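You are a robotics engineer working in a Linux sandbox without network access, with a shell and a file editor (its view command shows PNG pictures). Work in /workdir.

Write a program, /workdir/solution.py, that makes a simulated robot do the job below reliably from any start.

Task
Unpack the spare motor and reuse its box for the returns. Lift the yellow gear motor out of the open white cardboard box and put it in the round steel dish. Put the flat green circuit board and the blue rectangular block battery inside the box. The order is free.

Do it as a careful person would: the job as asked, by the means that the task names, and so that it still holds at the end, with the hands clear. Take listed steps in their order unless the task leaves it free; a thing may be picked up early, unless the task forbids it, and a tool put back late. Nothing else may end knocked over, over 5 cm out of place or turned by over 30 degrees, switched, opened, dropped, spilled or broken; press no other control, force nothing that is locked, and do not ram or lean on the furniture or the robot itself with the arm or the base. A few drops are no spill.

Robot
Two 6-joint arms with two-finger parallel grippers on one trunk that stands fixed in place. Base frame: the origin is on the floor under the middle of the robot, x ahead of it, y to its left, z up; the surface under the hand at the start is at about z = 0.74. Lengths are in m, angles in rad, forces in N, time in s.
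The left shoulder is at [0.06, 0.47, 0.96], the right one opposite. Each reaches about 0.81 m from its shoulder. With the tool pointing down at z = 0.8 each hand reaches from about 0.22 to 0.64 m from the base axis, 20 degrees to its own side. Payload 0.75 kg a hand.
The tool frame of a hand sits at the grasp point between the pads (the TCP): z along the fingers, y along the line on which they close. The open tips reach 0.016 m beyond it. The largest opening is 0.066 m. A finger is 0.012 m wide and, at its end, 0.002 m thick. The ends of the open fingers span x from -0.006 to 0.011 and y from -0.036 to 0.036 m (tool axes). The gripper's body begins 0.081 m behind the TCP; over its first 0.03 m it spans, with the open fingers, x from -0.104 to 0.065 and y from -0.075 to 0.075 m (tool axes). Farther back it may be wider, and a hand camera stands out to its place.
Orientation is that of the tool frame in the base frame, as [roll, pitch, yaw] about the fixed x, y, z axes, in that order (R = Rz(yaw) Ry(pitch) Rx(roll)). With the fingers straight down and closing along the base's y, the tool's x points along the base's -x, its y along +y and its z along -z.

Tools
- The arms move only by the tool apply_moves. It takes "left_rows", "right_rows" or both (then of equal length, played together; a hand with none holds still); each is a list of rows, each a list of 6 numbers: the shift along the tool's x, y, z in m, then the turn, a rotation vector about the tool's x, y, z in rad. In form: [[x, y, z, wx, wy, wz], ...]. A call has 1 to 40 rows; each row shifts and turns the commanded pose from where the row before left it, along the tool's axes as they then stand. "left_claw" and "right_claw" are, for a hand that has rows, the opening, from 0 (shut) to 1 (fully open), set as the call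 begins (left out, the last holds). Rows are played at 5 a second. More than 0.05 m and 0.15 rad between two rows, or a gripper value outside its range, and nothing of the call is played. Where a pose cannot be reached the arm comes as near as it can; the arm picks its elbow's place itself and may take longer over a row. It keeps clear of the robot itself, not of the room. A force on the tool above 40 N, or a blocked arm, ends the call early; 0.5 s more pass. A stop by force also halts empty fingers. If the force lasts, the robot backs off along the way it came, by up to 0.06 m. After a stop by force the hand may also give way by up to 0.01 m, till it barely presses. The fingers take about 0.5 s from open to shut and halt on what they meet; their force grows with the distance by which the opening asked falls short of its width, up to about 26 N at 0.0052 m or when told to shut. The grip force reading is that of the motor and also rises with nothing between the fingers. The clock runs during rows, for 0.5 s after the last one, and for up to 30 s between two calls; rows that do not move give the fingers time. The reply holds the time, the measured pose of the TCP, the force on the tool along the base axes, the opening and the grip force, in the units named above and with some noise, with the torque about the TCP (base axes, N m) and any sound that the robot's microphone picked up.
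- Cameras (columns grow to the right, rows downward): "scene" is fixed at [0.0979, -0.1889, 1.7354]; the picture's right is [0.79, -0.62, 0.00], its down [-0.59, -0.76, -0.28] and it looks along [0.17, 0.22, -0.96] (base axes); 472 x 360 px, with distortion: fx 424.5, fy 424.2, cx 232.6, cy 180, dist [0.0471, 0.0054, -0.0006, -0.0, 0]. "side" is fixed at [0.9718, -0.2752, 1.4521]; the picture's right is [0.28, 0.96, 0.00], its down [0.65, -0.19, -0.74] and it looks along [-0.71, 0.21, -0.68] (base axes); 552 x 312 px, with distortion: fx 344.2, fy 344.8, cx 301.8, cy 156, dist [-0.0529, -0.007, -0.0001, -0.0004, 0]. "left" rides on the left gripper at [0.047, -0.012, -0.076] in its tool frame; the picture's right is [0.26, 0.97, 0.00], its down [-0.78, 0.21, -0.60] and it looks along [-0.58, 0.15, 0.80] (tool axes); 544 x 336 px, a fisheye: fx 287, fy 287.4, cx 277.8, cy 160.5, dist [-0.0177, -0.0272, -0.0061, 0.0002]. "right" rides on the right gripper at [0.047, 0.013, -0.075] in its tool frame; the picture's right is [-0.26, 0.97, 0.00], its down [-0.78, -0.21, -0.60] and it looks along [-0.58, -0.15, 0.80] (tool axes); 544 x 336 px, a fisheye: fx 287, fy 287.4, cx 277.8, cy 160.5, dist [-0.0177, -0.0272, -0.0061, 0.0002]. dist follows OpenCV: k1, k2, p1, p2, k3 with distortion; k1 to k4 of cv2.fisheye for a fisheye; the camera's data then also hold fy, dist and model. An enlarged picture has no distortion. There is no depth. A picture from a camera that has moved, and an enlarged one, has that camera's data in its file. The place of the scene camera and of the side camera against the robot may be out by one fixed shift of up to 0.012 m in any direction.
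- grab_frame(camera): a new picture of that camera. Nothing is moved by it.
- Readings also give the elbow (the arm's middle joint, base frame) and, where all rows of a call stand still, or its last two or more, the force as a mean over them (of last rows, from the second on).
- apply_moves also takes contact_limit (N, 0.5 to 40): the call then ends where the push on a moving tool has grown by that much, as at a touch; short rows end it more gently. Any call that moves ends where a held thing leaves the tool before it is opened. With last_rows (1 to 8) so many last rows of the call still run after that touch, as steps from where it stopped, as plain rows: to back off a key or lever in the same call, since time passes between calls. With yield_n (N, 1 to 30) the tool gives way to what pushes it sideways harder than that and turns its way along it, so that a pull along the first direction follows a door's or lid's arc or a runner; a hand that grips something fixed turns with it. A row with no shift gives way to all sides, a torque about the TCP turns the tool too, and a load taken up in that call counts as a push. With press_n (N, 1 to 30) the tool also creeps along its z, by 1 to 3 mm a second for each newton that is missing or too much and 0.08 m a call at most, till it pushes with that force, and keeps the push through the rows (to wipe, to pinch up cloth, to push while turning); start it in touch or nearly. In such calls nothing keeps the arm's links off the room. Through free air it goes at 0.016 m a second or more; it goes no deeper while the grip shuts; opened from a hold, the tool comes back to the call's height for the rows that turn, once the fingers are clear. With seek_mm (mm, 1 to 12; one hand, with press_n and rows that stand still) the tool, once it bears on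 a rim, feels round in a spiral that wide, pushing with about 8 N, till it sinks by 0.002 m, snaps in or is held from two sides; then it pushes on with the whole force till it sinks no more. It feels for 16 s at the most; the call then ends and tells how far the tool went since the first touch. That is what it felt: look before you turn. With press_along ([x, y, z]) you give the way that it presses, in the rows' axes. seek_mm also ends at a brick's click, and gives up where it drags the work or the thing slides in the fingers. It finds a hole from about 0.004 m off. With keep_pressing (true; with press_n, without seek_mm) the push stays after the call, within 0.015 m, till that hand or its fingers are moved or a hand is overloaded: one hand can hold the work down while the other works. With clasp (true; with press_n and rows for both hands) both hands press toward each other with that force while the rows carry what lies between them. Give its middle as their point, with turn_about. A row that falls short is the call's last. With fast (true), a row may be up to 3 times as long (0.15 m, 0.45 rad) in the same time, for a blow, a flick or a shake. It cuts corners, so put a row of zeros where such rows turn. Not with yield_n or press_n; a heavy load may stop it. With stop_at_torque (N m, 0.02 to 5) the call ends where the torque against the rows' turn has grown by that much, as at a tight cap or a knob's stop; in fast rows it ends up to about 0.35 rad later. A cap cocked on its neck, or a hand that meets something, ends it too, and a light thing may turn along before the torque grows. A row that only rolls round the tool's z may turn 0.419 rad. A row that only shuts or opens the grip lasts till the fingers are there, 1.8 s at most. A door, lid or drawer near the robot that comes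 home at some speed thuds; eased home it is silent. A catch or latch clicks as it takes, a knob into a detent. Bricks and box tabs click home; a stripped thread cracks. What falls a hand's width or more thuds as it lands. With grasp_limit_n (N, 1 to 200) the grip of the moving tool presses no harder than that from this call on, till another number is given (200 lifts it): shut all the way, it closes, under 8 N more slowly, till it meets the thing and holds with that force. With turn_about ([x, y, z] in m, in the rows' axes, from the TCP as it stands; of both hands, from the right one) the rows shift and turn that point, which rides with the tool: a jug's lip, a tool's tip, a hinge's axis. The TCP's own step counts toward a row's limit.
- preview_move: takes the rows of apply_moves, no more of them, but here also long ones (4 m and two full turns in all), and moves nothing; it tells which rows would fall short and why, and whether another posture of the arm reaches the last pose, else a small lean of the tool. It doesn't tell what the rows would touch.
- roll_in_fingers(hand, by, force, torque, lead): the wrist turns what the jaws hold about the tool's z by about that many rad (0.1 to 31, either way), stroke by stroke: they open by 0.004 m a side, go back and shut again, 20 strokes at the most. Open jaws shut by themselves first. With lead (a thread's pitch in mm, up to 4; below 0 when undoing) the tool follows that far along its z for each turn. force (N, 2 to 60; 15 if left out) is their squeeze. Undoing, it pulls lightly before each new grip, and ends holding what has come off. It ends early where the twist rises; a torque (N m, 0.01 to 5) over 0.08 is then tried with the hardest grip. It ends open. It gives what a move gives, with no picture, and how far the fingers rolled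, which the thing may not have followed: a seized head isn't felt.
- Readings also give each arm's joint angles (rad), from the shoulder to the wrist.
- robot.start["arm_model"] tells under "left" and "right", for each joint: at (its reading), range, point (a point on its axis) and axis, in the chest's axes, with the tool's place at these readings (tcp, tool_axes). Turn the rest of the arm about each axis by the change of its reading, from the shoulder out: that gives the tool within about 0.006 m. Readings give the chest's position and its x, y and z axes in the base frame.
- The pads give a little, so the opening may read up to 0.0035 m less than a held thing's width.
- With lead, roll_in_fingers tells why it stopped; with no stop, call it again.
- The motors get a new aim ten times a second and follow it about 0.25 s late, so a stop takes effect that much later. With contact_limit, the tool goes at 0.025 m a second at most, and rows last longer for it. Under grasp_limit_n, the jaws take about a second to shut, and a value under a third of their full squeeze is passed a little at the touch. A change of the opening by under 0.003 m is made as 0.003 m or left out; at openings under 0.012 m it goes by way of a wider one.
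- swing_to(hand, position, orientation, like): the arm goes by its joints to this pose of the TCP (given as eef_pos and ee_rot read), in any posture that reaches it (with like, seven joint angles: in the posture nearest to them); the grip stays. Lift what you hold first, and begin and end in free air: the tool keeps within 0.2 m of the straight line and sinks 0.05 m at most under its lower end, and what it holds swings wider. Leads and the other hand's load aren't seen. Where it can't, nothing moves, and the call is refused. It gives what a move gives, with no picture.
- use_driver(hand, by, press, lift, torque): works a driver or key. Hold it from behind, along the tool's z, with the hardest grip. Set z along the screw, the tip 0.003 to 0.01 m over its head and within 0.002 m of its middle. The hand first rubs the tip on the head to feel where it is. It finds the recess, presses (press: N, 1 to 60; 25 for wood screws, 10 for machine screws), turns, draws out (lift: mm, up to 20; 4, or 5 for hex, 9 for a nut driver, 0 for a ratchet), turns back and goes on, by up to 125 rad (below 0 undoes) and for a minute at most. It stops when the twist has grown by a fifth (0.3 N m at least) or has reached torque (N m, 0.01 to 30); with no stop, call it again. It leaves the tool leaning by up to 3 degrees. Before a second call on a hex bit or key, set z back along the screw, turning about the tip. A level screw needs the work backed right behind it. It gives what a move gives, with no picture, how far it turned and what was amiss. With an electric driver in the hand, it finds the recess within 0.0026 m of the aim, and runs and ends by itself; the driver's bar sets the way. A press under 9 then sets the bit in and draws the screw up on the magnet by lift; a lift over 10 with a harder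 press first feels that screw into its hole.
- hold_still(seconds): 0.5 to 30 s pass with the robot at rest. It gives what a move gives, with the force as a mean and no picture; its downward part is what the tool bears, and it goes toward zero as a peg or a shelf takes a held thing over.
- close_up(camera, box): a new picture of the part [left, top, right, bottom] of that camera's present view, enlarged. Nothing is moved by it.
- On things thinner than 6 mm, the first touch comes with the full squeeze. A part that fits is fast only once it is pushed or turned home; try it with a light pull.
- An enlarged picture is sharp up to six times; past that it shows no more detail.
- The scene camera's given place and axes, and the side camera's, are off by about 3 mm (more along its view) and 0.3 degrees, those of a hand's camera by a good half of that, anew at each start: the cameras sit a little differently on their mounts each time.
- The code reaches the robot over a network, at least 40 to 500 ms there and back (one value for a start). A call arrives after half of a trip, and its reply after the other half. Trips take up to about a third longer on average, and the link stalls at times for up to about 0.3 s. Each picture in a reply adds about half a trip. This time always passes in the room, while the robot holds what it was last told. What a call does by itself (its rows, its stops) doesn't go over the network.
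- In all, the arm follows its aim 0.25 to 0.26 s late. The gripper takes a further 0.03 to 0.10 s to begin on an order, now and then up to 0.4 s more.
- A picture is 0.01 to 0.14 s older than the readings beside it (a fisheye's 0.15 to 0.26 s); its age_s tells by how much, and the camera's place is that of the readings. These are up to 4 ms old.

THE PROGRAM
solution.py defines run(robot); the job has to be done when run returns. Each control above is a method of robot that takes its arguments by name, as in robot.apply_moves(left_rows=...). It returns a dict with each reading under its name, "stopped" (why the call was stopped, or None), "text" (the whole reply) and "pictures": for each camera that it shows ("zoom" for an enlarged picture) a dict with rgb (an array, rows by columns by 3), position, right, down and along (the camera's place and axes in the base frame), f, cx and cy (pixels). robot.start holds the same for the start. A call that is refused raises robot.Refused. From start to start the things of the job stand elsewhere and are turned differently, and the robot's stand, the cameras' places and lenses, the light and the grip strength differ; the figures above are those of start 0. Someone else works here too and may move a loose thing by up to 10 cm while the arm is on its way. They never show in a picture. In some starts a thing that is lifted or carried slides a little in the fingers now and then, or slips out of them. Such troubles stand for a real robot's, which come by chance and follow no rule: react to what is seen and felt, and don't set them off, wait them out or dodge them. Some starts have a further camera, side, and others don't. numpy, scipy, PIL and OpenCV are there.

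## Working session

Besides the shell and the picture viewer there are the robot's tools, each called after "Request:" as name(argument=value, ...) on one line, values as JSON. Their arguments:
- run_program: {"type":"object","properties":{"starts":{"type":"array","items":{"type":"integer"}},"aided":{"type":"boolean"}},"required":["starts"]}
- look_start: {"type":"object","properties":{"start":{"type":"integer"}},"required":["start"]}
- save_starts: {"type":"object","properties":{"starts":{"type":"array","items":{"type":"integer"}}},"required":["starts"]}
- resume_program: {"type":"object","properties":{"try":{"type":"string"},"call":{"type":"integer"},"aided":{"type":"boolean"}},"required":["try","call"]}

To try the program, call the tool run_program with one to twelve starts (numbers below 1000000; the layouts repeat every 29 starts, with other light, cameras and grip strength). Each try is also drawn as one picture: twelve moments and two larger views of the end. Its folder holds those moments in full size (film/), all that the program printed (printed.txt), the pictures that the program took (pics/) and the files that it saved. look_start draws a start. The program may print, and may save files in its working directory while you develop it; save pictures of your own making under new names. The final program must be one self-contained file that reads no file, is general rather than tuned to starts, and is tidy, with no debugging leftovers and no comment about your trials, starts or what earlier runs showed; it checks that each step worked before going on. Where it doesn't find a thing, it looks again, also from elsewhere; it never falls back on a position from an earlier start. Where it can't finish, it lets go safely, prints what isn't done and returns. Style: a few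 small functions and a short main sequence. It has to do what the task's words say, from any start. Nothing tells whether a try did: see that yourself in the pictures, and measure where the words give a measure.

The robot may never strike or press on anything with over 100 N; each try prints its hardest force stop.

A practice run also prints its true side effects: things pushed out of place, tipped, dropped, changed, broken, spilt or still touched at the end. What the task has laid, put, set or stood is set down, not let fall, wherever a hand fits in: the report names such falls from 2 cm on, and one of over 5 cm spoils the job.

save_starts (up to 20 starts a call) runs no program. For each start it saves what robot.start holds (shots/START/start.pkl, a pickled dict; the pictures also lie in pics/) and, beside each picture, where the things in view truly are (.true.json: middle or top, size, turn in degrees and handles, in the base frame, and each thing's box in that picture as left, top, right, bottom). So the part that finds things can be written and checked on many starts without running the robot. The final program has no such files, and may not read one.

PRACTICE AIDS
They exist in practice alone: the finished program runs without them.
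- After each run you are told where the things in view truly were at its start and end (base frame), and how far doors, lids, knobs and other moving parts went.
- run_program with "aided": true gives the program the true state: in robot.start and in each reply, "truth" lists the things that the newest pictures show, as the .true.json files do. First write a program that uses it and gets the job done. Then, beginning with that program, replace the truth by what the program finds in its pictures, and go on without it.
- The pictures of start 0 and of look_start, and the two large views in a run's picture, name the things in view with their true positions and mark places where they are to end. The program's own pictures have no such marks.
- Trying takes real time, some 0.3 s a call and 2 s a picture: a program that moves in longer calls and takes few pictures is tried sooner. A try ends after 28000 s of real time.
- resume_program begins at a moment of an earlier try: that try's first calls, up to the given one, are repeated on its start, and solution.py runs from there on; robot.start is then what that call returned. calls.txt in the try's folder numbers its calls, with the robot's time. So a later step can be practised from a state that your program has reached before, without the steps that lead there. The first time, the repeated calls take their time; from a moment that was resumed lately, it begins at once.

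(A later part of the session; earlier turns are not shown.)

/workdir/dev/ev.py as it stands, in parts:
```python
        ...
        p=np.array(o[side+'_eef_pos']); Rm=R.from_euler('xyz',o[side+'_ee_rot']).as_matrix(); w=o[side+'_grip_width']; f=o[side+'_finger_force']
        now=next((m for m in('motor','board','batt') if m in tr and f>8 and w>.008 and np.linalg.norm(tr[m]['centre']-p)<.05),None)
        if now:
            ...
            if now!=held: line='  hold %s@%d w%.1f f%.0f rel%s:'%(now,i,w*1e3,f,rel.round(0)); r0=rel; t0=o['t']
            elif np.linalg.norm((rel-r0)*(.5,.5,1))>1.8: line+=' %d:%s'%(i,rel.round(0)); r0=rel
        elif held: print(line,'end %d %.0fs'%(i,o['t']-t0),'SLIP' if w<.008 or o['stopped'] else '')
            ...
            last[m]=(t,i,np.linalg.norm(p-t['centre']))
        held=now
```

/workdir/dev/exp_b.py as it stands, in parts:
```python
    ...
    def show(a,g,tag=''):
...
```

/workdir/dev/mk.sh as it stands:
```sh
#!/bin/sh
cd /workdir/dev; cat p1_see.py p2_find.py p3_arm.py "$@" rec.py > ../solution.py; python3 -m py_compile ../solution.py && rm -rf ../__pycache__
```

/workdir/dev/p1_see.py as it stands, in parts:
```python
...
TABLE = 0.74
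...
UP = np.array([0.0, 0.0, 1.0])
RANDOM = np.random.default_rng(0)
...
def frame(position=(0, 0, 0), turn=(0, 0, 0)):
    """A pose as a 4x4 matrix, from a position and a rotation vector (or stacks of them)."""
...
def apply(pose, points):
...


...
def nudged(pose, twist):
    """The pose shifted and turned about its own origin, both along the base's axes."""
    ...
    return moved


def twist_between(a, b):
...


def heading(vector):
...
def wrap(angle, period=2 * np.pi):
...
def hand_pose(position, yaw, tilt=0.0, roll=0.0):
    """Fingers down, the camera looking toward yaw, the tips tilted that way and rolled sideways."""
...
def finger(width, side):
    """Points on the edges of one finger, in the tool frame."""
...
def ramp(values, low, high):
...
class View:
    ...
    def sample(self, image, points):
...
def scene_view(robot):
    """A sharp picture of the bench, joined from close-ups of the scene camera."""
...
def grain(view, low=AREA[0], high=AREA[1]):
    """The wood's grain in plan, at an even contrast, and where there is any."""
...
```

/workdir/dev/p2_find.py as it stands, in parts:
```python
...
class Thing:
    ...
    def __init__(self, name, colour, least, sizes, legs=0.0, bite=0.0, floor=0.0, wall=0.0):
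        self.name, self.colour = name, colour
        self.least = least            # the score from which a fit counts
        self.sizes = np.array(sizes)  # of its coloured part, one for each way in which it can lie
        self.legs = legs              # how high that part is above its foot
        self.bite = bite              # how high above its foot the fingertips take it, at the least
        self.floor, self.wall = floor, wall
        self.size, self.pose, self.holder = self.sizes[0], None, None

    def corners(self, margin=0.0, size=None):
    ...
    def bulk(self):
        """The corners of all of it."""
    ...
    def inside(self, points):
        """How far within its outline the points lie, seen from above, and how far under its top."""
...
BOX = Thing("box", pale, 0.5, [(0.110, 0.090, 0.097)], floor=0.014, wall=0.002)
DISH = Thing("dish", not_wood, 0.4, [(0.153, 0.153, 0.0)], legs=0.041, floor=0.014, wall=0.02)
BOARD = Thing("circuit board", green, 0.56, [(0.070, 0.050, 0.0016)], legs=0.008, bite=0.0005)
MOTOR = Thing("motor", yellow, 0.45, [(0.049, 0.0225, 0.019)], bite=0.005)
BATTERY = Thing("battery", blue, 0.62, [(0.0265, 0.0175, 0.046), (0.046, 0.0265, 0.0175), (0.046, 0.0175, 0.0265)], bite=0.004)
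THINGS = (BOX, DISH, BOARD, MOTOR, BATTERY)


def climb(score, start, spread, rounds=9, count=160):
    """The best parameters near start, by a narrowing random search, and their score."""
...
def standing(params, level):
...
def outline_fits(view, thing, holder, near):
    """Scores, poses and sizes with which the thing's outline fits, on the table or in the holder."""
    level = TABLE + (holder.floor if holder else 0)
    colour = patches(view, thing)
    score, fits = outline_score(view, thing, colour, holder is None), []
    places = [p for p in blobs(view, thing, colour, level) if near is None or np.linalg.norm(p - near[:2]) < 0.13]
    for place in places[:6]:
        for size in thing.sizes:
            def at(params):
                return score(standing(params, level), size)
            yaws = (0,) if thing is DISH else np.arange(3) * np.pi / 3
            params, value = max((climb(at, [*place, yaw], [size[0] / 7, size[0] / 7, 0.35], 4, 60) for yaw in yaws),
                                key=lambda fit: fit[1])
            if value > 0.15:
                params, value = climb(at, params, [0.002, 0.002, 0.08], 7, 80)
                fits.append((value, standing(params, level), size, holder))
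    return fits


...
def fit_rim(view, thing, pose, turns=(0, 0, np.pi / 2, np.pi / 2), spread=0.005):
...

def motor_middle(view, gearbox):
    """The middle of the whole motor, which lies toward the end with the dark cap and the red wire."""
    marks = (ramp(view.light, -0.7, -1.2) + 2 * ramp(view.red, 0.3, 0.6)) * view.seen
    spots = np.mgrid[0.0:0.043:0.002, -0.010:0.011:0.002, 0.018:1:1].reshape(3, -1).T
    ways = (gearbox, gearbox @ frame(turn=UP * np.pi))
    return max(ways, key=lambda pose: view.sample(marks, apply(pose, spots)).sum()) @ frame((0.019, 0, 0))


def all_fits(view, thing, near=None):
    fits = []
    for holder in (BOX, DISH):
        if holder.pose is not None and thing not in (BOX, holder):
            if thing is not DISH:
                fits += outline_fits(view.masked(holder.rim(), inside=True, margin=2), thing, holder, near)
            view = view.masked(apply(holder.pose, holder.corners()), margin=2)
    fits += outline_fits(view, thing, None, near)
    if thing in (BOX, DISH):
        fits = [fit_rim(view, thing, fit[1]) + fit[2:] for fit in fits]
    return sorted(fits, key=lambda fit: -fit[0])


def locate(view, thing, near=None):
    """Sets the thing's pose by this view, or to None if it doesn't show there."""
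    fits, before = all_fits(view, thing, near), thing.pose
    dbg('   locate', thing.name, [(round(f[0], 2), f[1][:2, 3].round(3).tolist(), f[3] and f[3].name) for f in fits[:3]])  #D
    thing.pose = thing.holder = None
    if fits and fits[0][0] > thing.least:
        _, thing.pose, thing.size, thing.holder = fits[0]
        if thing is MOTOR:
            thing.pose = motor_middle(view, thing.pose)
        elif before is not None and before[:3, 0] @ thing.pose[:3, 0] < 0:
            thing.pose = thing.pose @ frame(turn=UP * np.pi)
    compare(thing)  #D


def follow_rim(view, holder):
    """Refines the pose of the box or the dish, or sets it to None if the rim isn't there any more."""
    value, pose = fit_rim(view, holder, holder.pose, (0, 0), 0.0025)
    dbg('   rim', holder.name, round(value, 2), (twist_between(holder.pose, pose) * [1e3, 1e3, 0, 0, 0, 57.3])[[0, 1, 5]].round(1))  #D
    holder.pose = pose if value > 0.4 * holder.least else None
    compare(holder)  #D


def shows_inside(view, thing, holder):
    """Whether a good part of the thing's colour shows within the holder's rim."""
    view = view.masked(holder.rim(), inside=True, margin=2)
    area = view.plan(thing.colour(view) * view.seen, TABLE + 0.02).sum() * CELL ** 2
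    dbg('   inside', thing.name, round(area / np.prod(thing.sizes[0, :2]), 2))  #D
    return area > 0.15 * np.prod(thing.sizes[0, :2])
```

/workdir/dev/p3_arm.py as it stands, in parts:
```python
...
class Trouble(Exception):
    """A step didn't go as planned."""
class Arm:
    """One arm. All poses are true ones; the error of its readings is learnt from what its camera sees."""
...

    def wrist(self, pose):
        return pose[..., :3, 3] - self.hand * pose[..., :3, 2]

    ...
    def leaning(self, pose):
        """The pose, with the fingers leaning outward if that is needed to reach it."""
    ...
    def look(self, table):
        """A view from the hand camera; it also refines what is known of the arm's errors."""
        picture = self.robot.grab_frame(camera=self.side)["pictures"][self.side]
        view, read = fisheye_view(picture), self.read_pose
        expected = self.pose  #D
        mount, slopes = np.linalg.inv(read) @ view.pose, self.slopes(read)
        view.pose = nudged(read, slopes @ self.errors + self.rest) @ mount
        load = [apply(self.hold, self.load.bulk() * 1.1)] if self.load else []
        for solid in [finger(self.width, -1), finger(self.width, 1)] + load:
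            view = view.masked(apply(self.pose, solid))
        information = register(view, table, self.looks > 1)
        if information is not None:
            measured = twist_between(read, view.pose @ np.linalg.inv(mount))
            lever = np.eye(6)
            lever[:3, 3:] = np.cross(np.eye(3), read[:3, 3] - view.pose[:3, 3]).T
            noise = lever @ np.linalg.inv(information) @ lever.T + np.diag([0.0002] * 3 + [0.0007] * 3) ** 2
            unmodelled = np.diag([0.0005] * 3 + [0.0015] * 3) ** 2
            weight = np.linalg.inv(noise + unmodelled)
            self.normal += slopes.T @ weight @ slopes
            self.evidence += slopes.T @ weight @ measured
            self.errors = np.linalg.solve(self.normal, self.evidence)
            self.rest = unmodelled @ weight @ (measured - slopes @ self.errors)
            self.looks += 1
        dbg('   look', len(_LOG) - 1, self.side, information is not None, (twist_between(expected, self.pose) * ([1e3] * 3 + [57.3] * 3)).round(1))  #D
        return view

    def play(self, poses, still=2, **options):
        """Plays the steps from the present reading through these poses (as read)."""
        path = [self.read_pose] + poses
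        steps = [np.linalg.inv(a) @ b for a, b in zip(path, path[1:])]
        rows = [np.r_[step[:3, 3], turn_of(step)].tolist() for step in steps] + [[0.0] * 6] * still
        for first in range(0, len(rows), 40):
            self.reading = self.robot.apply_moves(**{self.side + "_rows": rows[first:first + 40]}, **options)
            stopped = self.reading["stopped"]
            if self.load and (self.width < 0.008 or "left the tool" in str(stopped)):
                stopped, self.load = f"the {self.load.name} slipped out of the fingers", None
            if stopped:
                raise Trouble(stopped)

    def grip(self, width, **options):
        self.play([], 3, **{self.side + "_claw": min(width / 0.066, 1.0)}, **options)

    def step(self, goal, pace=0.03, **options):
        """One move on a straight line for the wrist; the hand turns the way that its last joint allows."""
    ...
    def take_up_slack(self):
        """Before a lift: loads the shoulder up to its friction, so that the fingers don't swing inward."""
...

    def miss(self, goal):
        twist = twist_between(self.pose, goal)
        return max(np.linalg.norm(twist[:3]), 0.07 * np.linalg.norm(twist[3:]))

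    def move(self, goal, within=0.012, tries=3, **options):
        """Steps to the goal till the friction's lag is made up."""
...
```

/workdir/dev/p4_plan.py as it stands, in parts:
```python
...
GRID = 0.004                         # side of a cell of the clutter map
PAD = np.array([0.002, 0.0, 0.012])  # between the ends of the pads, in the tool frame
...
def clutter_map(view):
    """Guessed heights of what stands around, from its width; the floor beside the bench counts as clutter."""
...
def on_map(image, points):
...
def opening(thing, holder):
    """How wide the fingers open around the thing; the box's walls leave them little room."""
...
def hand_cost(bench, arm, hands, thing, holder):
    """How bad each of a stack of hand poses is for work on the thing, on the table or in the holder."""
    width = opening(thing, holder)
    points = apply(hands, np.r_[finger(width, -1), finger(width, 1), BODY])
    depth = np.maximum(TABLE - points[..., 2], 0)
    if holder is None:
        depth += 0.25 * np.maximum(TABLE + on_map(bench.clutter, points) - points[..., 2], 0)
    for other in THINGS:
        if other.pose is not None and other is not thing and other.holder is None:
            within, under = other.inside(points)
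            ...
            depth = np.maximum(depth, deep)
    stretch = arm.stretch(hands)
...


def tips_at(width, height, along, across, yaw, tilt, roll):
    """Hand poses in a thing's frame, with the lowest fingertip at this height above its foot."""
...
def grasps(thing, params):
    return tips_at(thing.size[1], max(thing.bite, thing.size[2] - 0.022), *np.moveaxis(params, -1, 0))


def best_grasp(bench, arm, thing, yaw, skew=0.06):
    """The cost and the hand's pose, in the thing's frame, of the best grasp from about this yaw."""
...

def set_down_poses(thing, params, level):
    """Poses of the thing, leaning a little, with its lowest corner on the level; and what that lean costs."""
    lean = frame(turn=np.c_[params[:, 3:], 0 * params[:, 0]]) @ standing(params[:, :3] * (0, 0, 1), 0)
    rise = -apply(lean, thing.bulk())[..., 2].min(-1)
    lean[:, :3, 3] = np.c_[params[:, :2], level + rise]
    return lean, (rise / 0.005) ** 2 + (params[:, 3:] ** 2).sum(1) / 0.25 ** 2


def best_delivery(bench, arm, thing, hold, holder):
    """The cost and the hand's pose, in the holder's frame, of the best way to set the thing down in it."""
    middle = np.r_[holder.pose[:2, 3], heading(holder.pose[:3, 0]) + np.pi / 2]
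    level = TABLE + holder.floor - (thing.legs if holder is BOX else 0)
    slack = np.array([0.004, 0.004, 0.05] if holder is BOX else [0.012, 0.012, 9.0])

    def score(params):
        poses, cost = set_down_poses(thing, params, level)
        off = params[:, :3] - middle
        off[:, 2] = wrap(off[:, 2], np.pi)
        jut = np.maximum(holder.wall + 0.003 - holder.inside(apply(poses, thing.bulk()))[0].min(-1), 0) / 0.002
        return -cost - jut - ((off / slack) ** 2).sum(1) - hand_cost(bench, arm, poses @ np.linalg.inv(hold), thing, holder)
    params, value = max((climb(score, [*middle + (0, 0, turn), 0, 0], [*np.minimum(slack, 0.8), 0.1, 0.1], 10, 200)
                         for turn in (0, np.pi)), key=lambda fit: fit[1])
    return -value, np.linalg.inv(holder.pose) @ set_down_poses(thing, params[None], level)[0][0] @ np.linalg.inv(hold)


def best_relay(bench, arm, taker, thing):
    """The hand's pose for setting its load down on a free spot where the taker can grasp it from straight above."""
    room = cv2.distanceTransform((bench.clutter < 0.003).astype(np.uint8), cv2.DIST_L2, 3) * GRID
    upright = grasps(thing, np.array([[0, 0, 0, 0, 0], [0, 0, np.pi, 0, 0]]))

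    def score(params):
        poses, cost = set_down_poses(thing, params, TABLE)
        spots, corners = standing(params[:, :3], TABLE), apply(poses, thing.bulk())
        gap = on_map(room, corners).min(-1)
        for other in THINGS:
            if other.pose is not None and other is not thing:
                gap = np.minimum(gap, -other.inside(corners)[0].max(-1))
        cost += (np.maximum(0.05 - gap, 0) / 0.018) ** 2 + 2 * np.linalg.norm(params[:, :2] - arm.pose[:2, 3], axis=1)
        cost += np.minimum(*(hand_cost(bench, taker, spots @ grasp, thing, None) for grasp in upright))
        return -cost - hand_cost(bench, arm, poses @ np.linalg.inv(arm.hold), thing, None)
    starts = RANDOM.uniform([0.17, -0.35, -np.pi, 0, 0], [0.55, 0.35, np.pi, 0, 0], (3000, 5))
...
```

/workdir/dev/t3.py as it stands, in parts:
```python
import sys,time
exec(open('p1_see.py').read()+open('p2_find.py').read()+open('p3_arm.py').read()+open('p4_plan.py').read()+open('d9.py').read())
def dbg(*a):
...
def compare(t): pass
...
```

```bash
cd /workdir/dev; cat > ed.py <<'E'
def sub(f,a,b):
    s=open(f).read(); assert s.count(a)==1,(f,s.count(a),a); open(f,'w').write(s.replace(a,b))
def cut(f,a,b,new):
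    s=open(f).read(); i=s.index(a); j=s.index(b,i) if b else len(s); open(f,'w').write(s[:i]+new+s[j:])
E
python3 - <<'E'
from ed import *
cut('p2_find.py','def motor_middle','def all_fits','''def motor_middle(view, gearbox):
    """Where to grasp the motor: beside its plug, toward the end that the red wire runs to."""
    spots = np.mgrid[-0.045:0.046:0.0015, -0.016:0.017:0.0015, 0.019:1:1].reshape(3, -1).T
    wire = view.sample(ramp(view.red, 0.3, 0.6) * view.seen, apply(gearbox, spots))
    return gearbox @ frame((0.017 * np.tanh(6 * wire @ np.clip(spots[:, 0] / 0.015, -1, 1) / (wire.sum() + 2)), 0, 0))


''')
sub('p2_find.py','''        if thing is MOTOR:
            thing.pose = motor_middle(view, thing.pose)
        elif before is not None and before[:3, 0] @ thing.pose[:3, 0] < 0:
            thing.pose = thing.pose @ frame(turn=UP * np.pi)
''','''        if thing is MOTOR:
            thing.pose = motor_middle(view, thing.pose)
''')
sub('p2_find.py','fits, before = all_fits(view, thing, near), thing.pose','fits = all_fits(view, thing, near)')
sub('p2_find.py','fits.append((value, standing(params, level), size, holder))','fits.append((value + 0.15 * bool(holder), standing(params, level), size, holder))')
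cut('p2_find.py','def follow_rim','def shows_inside','''def follow_rim(view, holder):
    """Refines the pose of the box or the dish. Returns whether its rim is still there."""
    value, pose = fit_rim(view, holder, holder.pose, (0, 0), 0.0025)
    dbg('   rim', holder.name, round(value, 2), (twist_between(holder.pose, pose) * [1e3, 1e3, 0, 0, 0, 57.3])[[0, 1, 5]].round(1))  #D
    if value > 0.68 * holder.least:
        holder.pose = pose
    compare(holder)  #D
    return holder.pose is pose


''')
sub('p2_find.py','legs=0.008, bite=0.0005','legs=0.008, bite=-0.002')
sub('p2_find.py','self.size, self.pose, self.holder = self.sizes[0], None, None','self.size, self.pose, self.holder = self.sizes[0], None, None\n        self.doubted = None           # where a hand camera has failed to see it')
sub('p4_plan.py','thing.size[2] - 0.022','thing.size[2] - 0.032')
sub('p4_plan.py','np.maximum(TABLE - points[..., 2], 0)','np.maximum(TABLE - 0.002 - points[..., 2], 0)')
cut('p4_plan.py','def set_down_poses',None,'''def set_down_poses(thing, params, level):
    """Poses of the thing from x, y, yaw, height and lean; and the cost of its drop or of pressing it level."""
    poses = frame(turn=np.c_[params[:, 4:], 0 * params[:, 0]]) @ standing(params[:, :3] * (0, 0, 1), 0)
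    pressed = np.maximum(-apply(poses, thing.bulk())[..., 2].min(-1) - params[:, 3], 0)
    poses[:, :3, 3] = np.c_[params[:, :2], level + params[:, 3]]
    return poses, (params[:, 3] ** 2 + pressed ** 2) / 0.01 ** 2 + (params[:, 4:] ** 2).sum(1) * (thing.size[2] / 0.007 + 1)


def best_delivery(bench, arm, thing, hold, holder):
    """The cost and the hand's pose, in the holder's frame, of the best way to set the thing down in it."""
    middle = np.r_[holder.pose[:2, 3], heading(holder.pose[:3, 0]) + np.pi / 2]
    level = TABLE + holder.floor - thing.legs + 0.006 * any(other.holder is holder for other in THINGS if other is not thing)
    slack = np.array([0.004, 0.004, 0.05] if holder is BOX else [0.012, 0.012, 9.0])

    def score(params):
        poses, cost = set_down_poses(thing, params, level)
        off = params[:, :3] - middle
        off[:, 2] = wrap(off[:, 2], np.pi)
        jut = np.maximum(holder.wall + 0.003 - holder.inside(apply(poses, thing.bulk()))[0].min(-1), 0) / 0.002
        return -cost - jut - ((off / slack) ** 2).sum(1) - hand_cost(bench, arm, poses @ np.linalg.inv(hold), thing, holder)
    spread = [*np.minimum(slack, 0.8), 0.004, 0.15, 0.15]
    params, value = max((climb(score, [*middle + (0, 0, turn), 0.003, 0, 0], spread, 14, 250) for turn in (0, np.pi)),
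                        key=lambda fit: fit[1])
    return -value, np.linalg.inv(holder.pose) @ set_down_poses(thing, params[None], level)[0][0] @ np.linalg.inv(hold)


def best_relay(bench, arm, taker, thing):
    """The hand's pose for setting its load down on a free spot where the taker can grasp it from straight above."""
    room = cv2.distanceTransform((bench.clutter < 0.003).astype(np.uint8), cv2.DIST_L2, 3) * GRID
    upright = grasps(thing, np.array([[0, 0, 0, 0, 0], [0, 0, np.pi, 0, 0]]))

    def score(params):
        poses, cost = set_down_poses(thing, params, TABLE)
        spots, corners = standing(params[:, :3], TABLE), apply(poses, thing.bulk())
        gap = on_map(room, corners).min(-1)
        for other in THINGS:
            if other.pose is not None and other is not thing:
                gap = np.minimum(gap, -other.inside(corners)[0].max(-1))
        cost = 3 * cost + (np.maximum(0.05 - gap, 0) / 0.018) ** 2
        cost += 4 * sum(np.linalg.norm(params[:, :2] - end[:2, 3], axis=1) for end in (arm.pose, JOBS[thing].pose) if end is not None)
        cost += np.minimum(*(hand_cost(bench, taker, spots @ grasp, thing, None) for grasp in upright))
        return -cost - hand_cost(bench, arm, poses @ np.linalg.inv(arm.hold), thing, None)
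    starts = RANDOM.uniform([0.17, -0.35, -np.pi, 0, 0, 0], [0.55, 0.35, np.pi, 0, 0, 0], (3000, 6))
    params, value = max((climb(score, start, [0.02, 0.02, 0.3, 0.001, 0.08, 0.08], 9, 120)
                         for start in starts[np.argsort(-score(starts))[:5]]), key=lambda fit: fit[1])
    dbg('  relay', round(-value, 1), params.round(3))  #D
    return set_down_poses(thing, params[None], TABLE)[0][0] @ np.linalg.inv(arm.hold)
''')
sub('p2_find.py','THINGS = (BOX, DISH, BOARD, MOTOR, BATTERY)','THINGS = (BOX, DISH, BOARD, MOTOR, BATTERY)\nJOBS = {MOTOR: DISH, BOARD: BOX, BATTERY: BOX}')
sub('p3_arm.py','''        load = [apply(self.hold, self.load.bulk() * 1.1)] if self.load else []
        for solid in [finger(self.width, -1), finger(self.width, 1)] + load:
''','''        for solid in self.solids():
''')
sub('p3_arm.py','''    def wrist(self, pose):''','''    def solids(self):
        """The fingers and their load, in the tool frame."""
        load = [apply(self.hold, self.load.bulk() * 1.1)] if self.load else []
        return [finger(self.width, -1), finger(self.width, 1)] + load

    def wrist(self, pose):''')
E
cat > p5_act.py <<'E'


# ---------------------------------------------------------------- moving near things

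CARRY = TABLE + BOX.size[2] + 0.025  # the level that fingers and loads stay above between places


def backed(arm, hand, height):
    """The hand drawn back along its fingers till the TCP is at this height."""
    return arm.leaning(hand @ frame((0, 0, (height - hand[2, 3]) / hand[2, 2])))


def above(arm, hand, level, aside=(0, 0)):
    """The hand shifted aside, and drawn back till its fingers and their load clear the level."""
    hand = hand @ frame((*aside, 0))
    return backed(arm, hand, level + hand[2, 3] - apply(hand, np.concatenate(arm.solids()))[:, 2].min())


def heights(start, end, stride):
    return np.linspace(start, end, int(abs(end - start) / stride) + 2)[1:]


def rise(arm):
    """Straight up off whatever the hand touches, then back along the fingers."""
    top = above(arm, arm.pose, CARRY)[2, 3]
    if arm.pose[2, 3] < top - 0.012:
        clear = arm.leaning(nudged(arm.pose, np.r_[UP * 0.025, 0, 0, 0]))
        arm.take_up_slack()
        arm.move(clear, still=0)
        for height in heights(clear[2, 3], max(top, clear[2, 3]), 0.04):
            arm.step(backed(arm, clear, height), still=0)


def lower(arm, hand, early):
    """Along the fingers to the pose, in short steps; the way may end so much earlier."""
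    arm.move(backed(arm, hand, arm.pose[2, 3] - 0.005), 0.004)
    for height in heights(arm.pose[2, 3], hand[2, 3] + 0.004, 0.014):
        arm.step(backed(arm, hand, height), still=1)
        if arm.pose[2, 3] - height > 0.008:
            arm.step(backed(arm, hand, height), still=1)
        if arm.pose[2, 3] - height > 0.008:
            if arm.pose[2, 3] - hand[2, 3] > early:
                raise Trouble("something is in the hand's way")
            return
    arm.step(hand)


def check_holder(view, holder):
    """A rim that doesn't show counts as moved, unless a survey since has found it in the same place."""
    if not follow_rim(view, holder) and (holder.doubted is None or np.linalg.norm(holder.doubted - holder.pose[:3, 3]) > 0.005):
        holder.doubted = holder.pose[:3, 3]
        raise Trouble(f"the {holder.name} doesn't show where it was")


def close_in(bench, arm, thing, hand, plan):
    """Brings the empty hand just over the thing. After each look at it, plan gives the pose to go to."""
    bench.make_way(arm)
    level = high = CARRY + 0.025
    for _ in range(5):
        arm.move(above(arm, hand, level, (0.015, 0)), width=0.066)
        view = arm.look(bench.table)
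        if thing.holder:
            check_holder(view, thing.holder)
        locate(view, thing, thing.pose[:3, 3])
        if thing.pose is None:
            raise Trouble(f"the {thing.name} doesn't show where it was")
        before, hand = hand, plan(hand)
        if np.linalg.norm(twist_between(before, hand) / ([0.025] * 3 + [0.4] * 3)) > 1:
            rise(arm)
            level = high
        elif level == high:
            level = TABLE + (thing.holder or thing).bulk()[:, 2].max() + 0.028
        else:
            return hand
    raise Trouble(f"the {thing.name} doesn't stay in its place")


# ---------------------------------------------------------------- the steps of the job

HOPELESS = 40  # the cost of a pose that isn't worth trying
DETOUR = 6     # the cost of handling a thing once more


def pick(bench, arm, thing, grasp):
    def plan(hand):
        cost, grasp = best_grasp(bench, arm, thing, 0 if hand[:3, 1] @ thing.pose[:3, 1] > 0 else np.pi)
        dbg('  grasp', round(cost, 1), grasp[:3, 3])  #D
        if cost > HOPELESS:
            raise Trouble(f"the {thing.name} can't be grasped from here")
        return thing.pose @ grasp
    hand = close_in(bench, arm, thing, thing.pose @ grasp, plan)
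    arm.grip(opening(thing, thing.holder))
    lower(arm, hand, 0.003)
    arm.grip(0)
    dbg('  gripped', thing.name, arm.width)  #D
    if not -0.006 < arm.width - thing.size[1] < 0.008:
        arm.grip(opening(thing, thing.holder))
        raise Trouble(f"the fingers missed the {thing.name}")
    arm.load, arm.hold = thing, np.linalg.inv(hand) @ thing.pose
    thing.pose = thing.holder = None
    rise(arm)


def set_down(arm, hand, holder):
    lower(arm, hand, 0.025)
    thing, arm.load = arm.load, None
    arm.grip(opening(thing, holder))
    rise(arm)


def set_aside(bench, arm, taker):
    thing, hand = arm.load, best_relay(bench, arm, taker, arm.load)
    arm.move(above(arm, hand, CARRY))
    arm.move(above(arm, hand, TABLE + 0.04))
    arm.look(bench.table)
    set_down(arm, hand, None)
    thing.pose = hand @ arm.hold


def best_taker(bench, thing):
    """The arm that could best deliver the thing if it held it from straight above, after the cost of that."""
    hold = np.linalg.inv(grasps(thing, np.zeros(5)))
    return min(((best_delivery(bench, arm, thing, hold, JOBS[thing])[0], arm) for arm in bench.arms), key=lambda way: way[0])


def deliver(bench, arm):
    """Sets the arm's load down in its holder, or on the way where it can be taken better."""
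    thing, holder = arm.load, JOBS[arm.load]
    least, taker = best_taker(bench, thing)
    cost, hand = best_delivery(bench, arm, thing, arm.hold, holder)
    dbg('  deliver', thing.name, round(cost, 1), 'ideal', round(least, 1), taker.side, 'lean', round(np.degrees(np.arccos(-hand[2, 2]))), hand[:3, 3])  #D
    if cost > least + DETOUR:
        return set_aside(bench, arm, taker)
    arm.move(min((above(arm, holder.pose @ hand, CARRY, (0.03, side)) for side in (-0.06, 0.06)), key=arm.distance))
    check_holder(arm.look(bench.table), holder)
    hand = holder.pose @ hand
    arm.step(above(arm, hand, CARRY))
    set_down(arm, hand, holder)
    arm.move(above(arm, hand, CARRY + 0.025, (0.025, 0)), width=0.066)
    if not shows_inside(arm.look(bench.table), thing, holder):
        raise Trouble(f"the {thing.name} doesn't show in the {holder.name}")
    thing.holder = holder


def turn_board(bench, arm, angle):
    """Turns the board toward the angle where it lies, with both fingertips pressed on it."""
    sweep, width = np.clip(1.2 * angle, -0.7, 0.7), 0.044
    outward = heading(BOARD.pose[:3, 3] - arm.shoulder)
    tilts = np.arange(0, 0.8, 0.02)

    def plan(_):
        hands = frame(BOARD.pose[:3, 3]) @ tips_at(width, BOARD.legs + BOARD.size[2], 0, 0, outward - sweep / 2, tilts, 0)
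        return hands[np.argmin(hand_cost(bench, arm, hands, BOARD, None) + (tilts / 0.45) ** 2)]
    hand = close_in(bench, arm, BOARD, plan(None), plan)
    arm.grip(width)
    lower(arm, hand, 0.005)
    push = dict(press_n=8, press_along=(-arm.pose[2, :3]).tolist())
    arm.play([], 6, **push)
    pivot = arm.read_pose @ frame(PAD)
    pull = -0.012 * np.r_[np.cos(outward), np.sin(outward), 0]
    arm.play([nudged(pivot, np.r_[pull, UP * sweep] * part) @ frame(-PAD) for part in np.linspace(0.1, 1, 10)], **push)
    rise(arm)
    arm.move(above(arm, hand, CARRY, (0.015, 0)), width=0.066)
    locate(arm.look(bench.table), BOARD, BOARD.pose[:3, 3])


def ways_to_fetch(bench, thing):
    """Cost, arm and grasp of each way; and by what angle the thing would have to be turned first."""
    least = best_taker(bench, thing)[0]
    for arm in bench.arms:
        outward = heading(thing.pose[:3, 3] - arm.shoulder) - heading(thing.pose[:3, 0])
        for yaw, free in [(0, False), (np.pi, False)] + [(outward, True)] * (thing is BOARD and not thing.holder):
            cost, grasp = best_grasp(bench, arm, thing, yaw, *[1.5] * free)
            angle = wrap(heading(grasp[:3, 1]) - np.pi / 2, np.pi) * free
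            if cost < HOPELESS:
                hold = np.linalg.inv(frame(turn=-UP * angle) @ grasp)
                onward = min(best_delivery(bench, arm, thing, hold, JOBS[thing])[0], least + DETOUR)
                yield cost + onward + 4 * free, arm, grasp, angle


def advance(bench, thing):
    """Takes the thing one step on its way to its holder."""
    arm = next((arm for arm in bench.arms if arm.load is thing), None)
    for needed in [JOBS[thing]] + [thing] * (arm is None):
        if needed.pose is None:
            raise Trouble(f"the {needed.name} can't be found")
    if arm is None:
        ways = sorted(ways_to_fetch(bench, thing), key=lambda way: way[0])
        dbg('ways', thing.name, [(round(w[0], 1), w[1].side, round(np.degrees(w[3]))) for w in ways])  #D
        if not ways:
            raise Trouble(f"the {thing.name} can't be reached")
        _, arm, grasp, angle = ways[0]
        if abs(angle) > 0.1:
            return turn_board(bench, arm, angle)
        pick(bench, arm, thing, grasp)
    deliver(bench, arm)


# ---------------------------------------------------------------- the whole job

TOUR = ((0.30, 0.30, 0.95, 0.7), (0.33, 0.14, 0.93, -2.0), (0.40, 0.17, 0.93, -0.6))  # x, y, z, yaw of the left hand


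def undone():
    return [thing for thing, holder in JOBS.items() if thing.holder is not holder]


class Bench:
    """The arms, and maps of the wood's grain and of the clutter."""

    def __init__(self, robot):
        self.robot, self.arms = robot, [Arm(robot, side) for side in ("left", "right")]
        self.table = self.clutter = None

    def make_way(self, worker=None):
        """Takes the other arms off to their sides."""
        for arm in self.arms:
            x, y, z = (0.24, 0.65, 0.905) if arm.load else (0.25, 1.0, 1.08)
            place = hand_pose((x, y * arm.shoulder[1], z), 0)
            if arm is not worker and arm.miss(place) > 0.05:
                if not arm.load and arm.width < 0.035:
                    arm.grip(0.04)
                rise(arm)
                arm.step(place, width=None if arm.load else 0.066)

    def lookouts(self, arm):
        """Poses from which the hand camera sees over the bench and into the holders."""
        side = np.sign(arm.shoulder[1])
        for x, y, z, yaw in TOUR:
            yield hand_pose((x, y * side, z), yaw * side)
        for holder in (BOX, DISH):
            if holder.pose is not None:
                outward = holder.pose[:3, 3] - arm.shoulder
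                if np.hypot(*outward[:2]) < 0.65:
                    yield above(arm, hand_pose(holder.pose[:3, 3], heading(outward)), CARRY + 0.04, (0.035, 0))

    def survey(self):
        """Finds the things with the scene camera, and with the hand cameras where that isn't enough."""
        self.make_way()
        scene = scene_view(self.robot)
        self.table = grain(scene)[0]
        wanted = [BOX, DISH] + [thing for thing in undone() if all(arm.load is not thing for arm in self.arms)]
        missing = search(scene, wanted)
        for arm in self.arms:
            for pose in self.lookouts(arm):
                if not arm.load and (missing or arm.looks < 3):
                    self.make_way(arm)
                    arm.step(pose)
                    missing = search(arm.look(self.table), missing)
        self.clutter = clutter_map(scene)


def search(view, things):
    """Locates the things in the view, and returns those that don't show."""
    for thing in things:
        locate(view, thing)
        holder = JOBS.get(thing)
        if thing.pose is None and holder and holder.pose is not None and shows_inside(view, thing, holder):
            thing.holder = holder
    return [thing for thing in things if thing.pose is None and thing.holder is None]


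def work_on(bench, thing, steps=10):
    for _ in range(steps):
        try:
            if bench.clutter is None:
                bench.survey()
            if thing in undone():
                advance(bench, thing)
        except Trouble as trouble:
            print(f"Looking again: {trouble}.")
            dbg("TROUBLE", len(_LOG) - 1, trouble)  #D
            bench.clutter = None


def run(robot):
    bench = Bench(robot)
    for thing in JOBS:
        work_on(bench, thing)
    bench.make_way()
    for thing in undone():
        print(f"Not done: the {thing.name} isn't in the {JOBS[thing].name}.")
E
python3 - <<'E'
from ed import *
sub('p3_arm.py','''    def play(self, poses, still=2, **options):
        """Plays the steps from the present reading through these poses (as read)."""
''','''    def play(self, poses, still=2, width=None, **options):
        """Plays the steps from the present reading through these poses (as read), with the fingers so wide."""
        if width is not None:
            options[self.side + "_claw"] = min(width / 0.066, 1.0)
''')
sub('p3_arm.py','''    def grip(self, width, **options):
        self.play([], 3, **{self.side + "_claw": min(width / 0.066, 1.0)}, **options)''','''    def grip(self, width):
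        self.play([], 3, width)''')
sub('p3_arm.py','''    def miss(self, goal):
        twist = twist_between(self.pose, goal)
        return max(np.linalg.norm(twist[:3]), 0.07 * np.linalg.norm(twist[3:]))
''','''    def distance(self, goal):
        return np.linalg.norm(goal[:3, 3] - self.pose[:3, 3])

    def miss(self, goal):
        return max(self.distance(goal), 0.07 * np.linalg.norm(twist_between(self.pose, goal)[3:]))
''')
s=open('ev.py').read()
s=s.replace("now=next((m for m in('motor','board','batt') if m in tr and f>8 and w>.008 and np.linalg.norm(tr[m]['centre']-p)<.05),None)","now=min((m for m in('motor','board','batt') if m in tr and (f>8 or m==held and k.get(side+'_claw') is None) and w>.008 and np.linalg.norm(tr[m]['centre']-p)<.05),key=lambda m:np.linalg.norm(tr[m]['centre']-p),default=None)")
s=s.replace("line+=' %d:%s'%(i,rel.round(0))","line+=' %d:%s t%s'%(i,rel.round(0),tr[now].get('tilt'))")
s=s.replace("        held=now\n","        held=now\n    print('  END',{m:(t[0]['centre'],t[0].get('tilt')) for m,t in last.items()})\n")
open('ev.py','w').write(s)
E
sed -i 's/def locate/def locate/' t3.py; python3 t3.py 0 1 3 10 11 12 | cut -c1-200; ./mk.sh p4_plan.py p5_act.py
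```

```text
0 motor l st0.577 tilt35 c36.6 al6 -> 0.0 st0.299 tilt35 | r st0.474 tilt 0 c0.0 al2 -> 0.7 st0.559 tilt18
0 board r st0.577 tilt36 c4.9 al-9 [turn -15 c2.5 st0.571 tilt35] -> 1.3 st0.452 tilt 9
0 ttery l st0.590 tilt56 c49.5 al11 -> 7.2 st0.577 tilt32 | r st0.336 tilt 0 c0.1 al2 -> 0.0 st0.481 tilt 1
1 motor l st0.552 tilt 0 c0.0 al-2 -> 0.0 st0.312 tilt 0 | r st0.560 tilt 7 c0.2 al1 -> 123.9 st0.634 tilt60
1 board l st0.581 tilt46 c47.6 al-32 [turn -63 c2.7 st0.568 tilt38] -> 3.9 st0.559 tilt 6 | r st0.577 tilt50 c25.7 al-49 [turn 16 c22.9 st0.577 tilt50] -> 3.4 st0.550 tilt 4
1 ttery r st0.389 tilt 0 c0.0 al2 -> 0.1 st0.557 tilt 4
3 motor l st0.537 tilt 0 c0.0 al-2 -> 0.0 st0.339 tilt 0 | r st0.547 tilt 0 c0.0 al2 -> 14.6 st0.577 tilt51
3 board l st0.635 tilt51 c125.9 al31 [turn 66 c34.2 st0.581 tilt60] -> 4.9 st0.513 tilt 9 | r st0.577 tilt41 c8.5 al-18 [turn -32 c3.9 st0.577 tilt34] -> 2.0 st0.505 tilt 9
3 ttery l st0.601 tilt65 c55.9 al15 -> 4.9 st0.468 tilt26 | r st0.361 tilt 1 c0.1 al2 -> 0.0 st0.543 tilt 1
10 motor l st0.564 tilt 7 c0.2 al-0 -> 0.0 st0.396 tilt 7 | r st0.569 tilt 6 c0.5 al1 -> 4.1 st0.575 tilt39
10 board l st0.611 tilt42 c82.9 al5 [turn 52 c8.8 st0.577 tilt41] -> 4.6 st0.551 tilt10 | r st0.542 tilt29 c5.5 al-11 [turn 29 c1.9 st0.564 tilt30] -> 1.2 st0.568 tilt 9
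10 ttery l st0.598 tilt65 c53.0 al-15 -> 4.6 st0.515 tilt24 | r st0.442 tilt 1 c0.2 al2 -> 0.3 st0.559 tilt 8
11 motor l st0.566 tilt 3 c0.2 al-1 -> 0.0 st0.305 tilt 3 | r st0.546 tilt 0 c0.1 al2 -> 11.8 st0.577 tilt46
11 board l st0.577 tilt41 c9.6 al16 [turn 48 c2.2 st0.566 tilt34] -> 2.6 st0.546 tilt 9 | r st0.577 tilt43 c18.5 al-25 [turn -40 c3.5 st0.573 tilt36] -> 3.1 st0.532 tilt 5
11 ttery l st0.613 tilt55 c91.8 al-9 -> 3.7 st0.538 tilt18 | r st0.409 tilt 0 c0.1 al2 -> 0.2 st0.543 tilt 1
12 motor l st0.588 tilt25 c50.3 al-3 -> 0.0 st0.500 tilt25 | r st0.526 tilt 0 c0.0 al2 -> 35.9 st0.580 tilt59
12 board r st0.577 tilt29 c8.4 al-4 [turn 76 c0.6 st0.559 tilt14] -> 1.7 st0.507 tilt 8
12 ttery l st0.577 tilt44 c8.6 al9 -> 6.5 st0.577 tilt27 | r st0.293 tilt 1 c0.2 al2 -> 0.0 st0.534 tilt 1
```

```bash
cd /workdir/dev; ls -la; wc -l p*.py rec.py ../solution.py; cat mk.sh
```

```text
total 14376
drwxr-xr-x 3 agent agent    4096 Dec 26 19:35 .
drwxr-xr-x 7 agent agent    4096 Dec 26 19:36 ..
drwxr-xr-x 2 agent agent    4096 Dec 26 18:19 c9
-rw-r--r-- 1 agent agent    1344 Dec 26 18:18 cache9.py
-rw-r--r-- 1 agent agent    1561 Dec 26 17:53 col.py
-rw-r--r-- 1 agent agent    1955 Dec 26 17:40 common.py
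-rw-r--r-- 1 agent agent     499 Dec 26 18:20 d9.py
-rw-r--r-- 1 agent agent     235 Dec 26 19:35 ed.py
-rw-r--r-- 1 agent agent    2011 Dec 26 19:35 ev.py
-rw-r--r-- 1 agent agent    1583 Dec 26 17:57 exp_a.py
-rw-r--r-- 1 agent agent    2714 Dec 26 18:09 exp_b.py
-rw-r--r-- 1 agent agent     619 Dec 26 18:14 exp_c.py
-rw-r--r-- 1 agent agent    1882 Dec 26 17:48 fitm.py
-rw-r--r-- 1 agent agent 2699048 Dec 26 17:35 g0.png
-rw-r--r-- 1 agent agent 2845094 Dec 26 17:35 g12.png
-rw-r--r-- 1 agent agent 2846073 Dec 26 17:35 g18.png
-rw-r--r-- 1 agent agent 2772298 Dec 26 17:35 g24.png
-rw-r--r-- 1 agent agent 2594595 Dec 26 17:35 g6.png
-rw-r--r-- 1 agent agent  434061 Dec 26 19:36 h.png
-rw-r--r-- 1 agent agent    1421 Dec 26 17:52 kin.py
-rw-r--r-- 1 agent agent     803 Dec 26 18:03 lay.py
-rw-r--r-- 1 agent agent    2430 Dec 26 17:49 lib0.py
-rwxr-xr-x 1 agent agent     154 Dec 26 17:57 mk.sh
-rw-r--r-- 1 agent agent     575 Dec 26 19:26 mot.py
-rw-r--r-- 1 agent agent     988 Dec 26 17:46 ortho.py
-rw-r--r-- 1 agent agent   11668 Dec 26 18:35 p1_see.py
-rw-r--r-- 1 agent agent   11814 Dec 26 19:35 p2_find.py
-rw-r--r-- 1 agent agent    7179 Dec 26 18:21 p2_old.py
-rw-r--r-- 1 agent agent    8503 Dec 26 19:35 p3_arm.py
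-rw-r--r-- 1 agent agent    7279 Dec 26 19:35 p4_plan.py
-rw-r--r-- 1 agent agent   11975 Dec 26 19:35 p5_act.py
-rw-r--r-- 1 agent agent     369 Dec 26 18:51 pics.py
-rw-r--r-- 1 agent agent    1156 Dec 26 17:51 prof.py
-rw-r--r-- 1 agent agent    1765 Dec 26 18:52 rec.py
-rw-r--r-- 1 agent agent  307573 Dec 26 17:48 reg.pkl
-rw-r--r-- 1 agent agent    5114 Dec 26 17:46 reg.py
-rw-r--r-- 1 agent agent    1351 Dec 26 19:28 replay.py
-rw-r--r-- 1 agent agent    1415 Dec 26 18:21 t2.py
-rw-r--r-- 1 agent agent    1495 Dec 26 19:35 t3.py
-rw-r--r-- 1 agent agent    1692 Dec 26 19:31 t4.py
-rw-r--r-- 1 agent agent    2986 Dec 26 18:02 t_find.py
-rw-r--r-- 1 agent agent     653 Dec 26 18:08 v1.py
-rw-r--r-- 1 agent agent     488 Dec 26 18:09 v2.py
-rw-r--r-- 1 agent agent    1139 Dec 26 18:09 v3.py
-rw-r--r-- 1 agent agent     453 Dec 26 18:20 v4.py
-rw-r--r-- 1 agent agent     810 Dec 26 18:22 v5.py
-rw-r--r-- 1 agent agent     777 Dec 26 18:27 v6.py
   236 p1_see.py
   234 p2_find.py
   144 p2_old.py
   162 p3_arm.py
   124 p4_plan.py
   282 p5_act.py
     8 pics.py
    20 prof.py
    34 rec.py
  1072 ../solution.py
  2316 total
#!/bin/sh
cd /workdir/dev; cat p1_see.py p2_find.py p3_arm.py "$@" rec.py > ../solution.py; python3 -m py_compile ../solution.py && rm -rf ../__pycache__
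```

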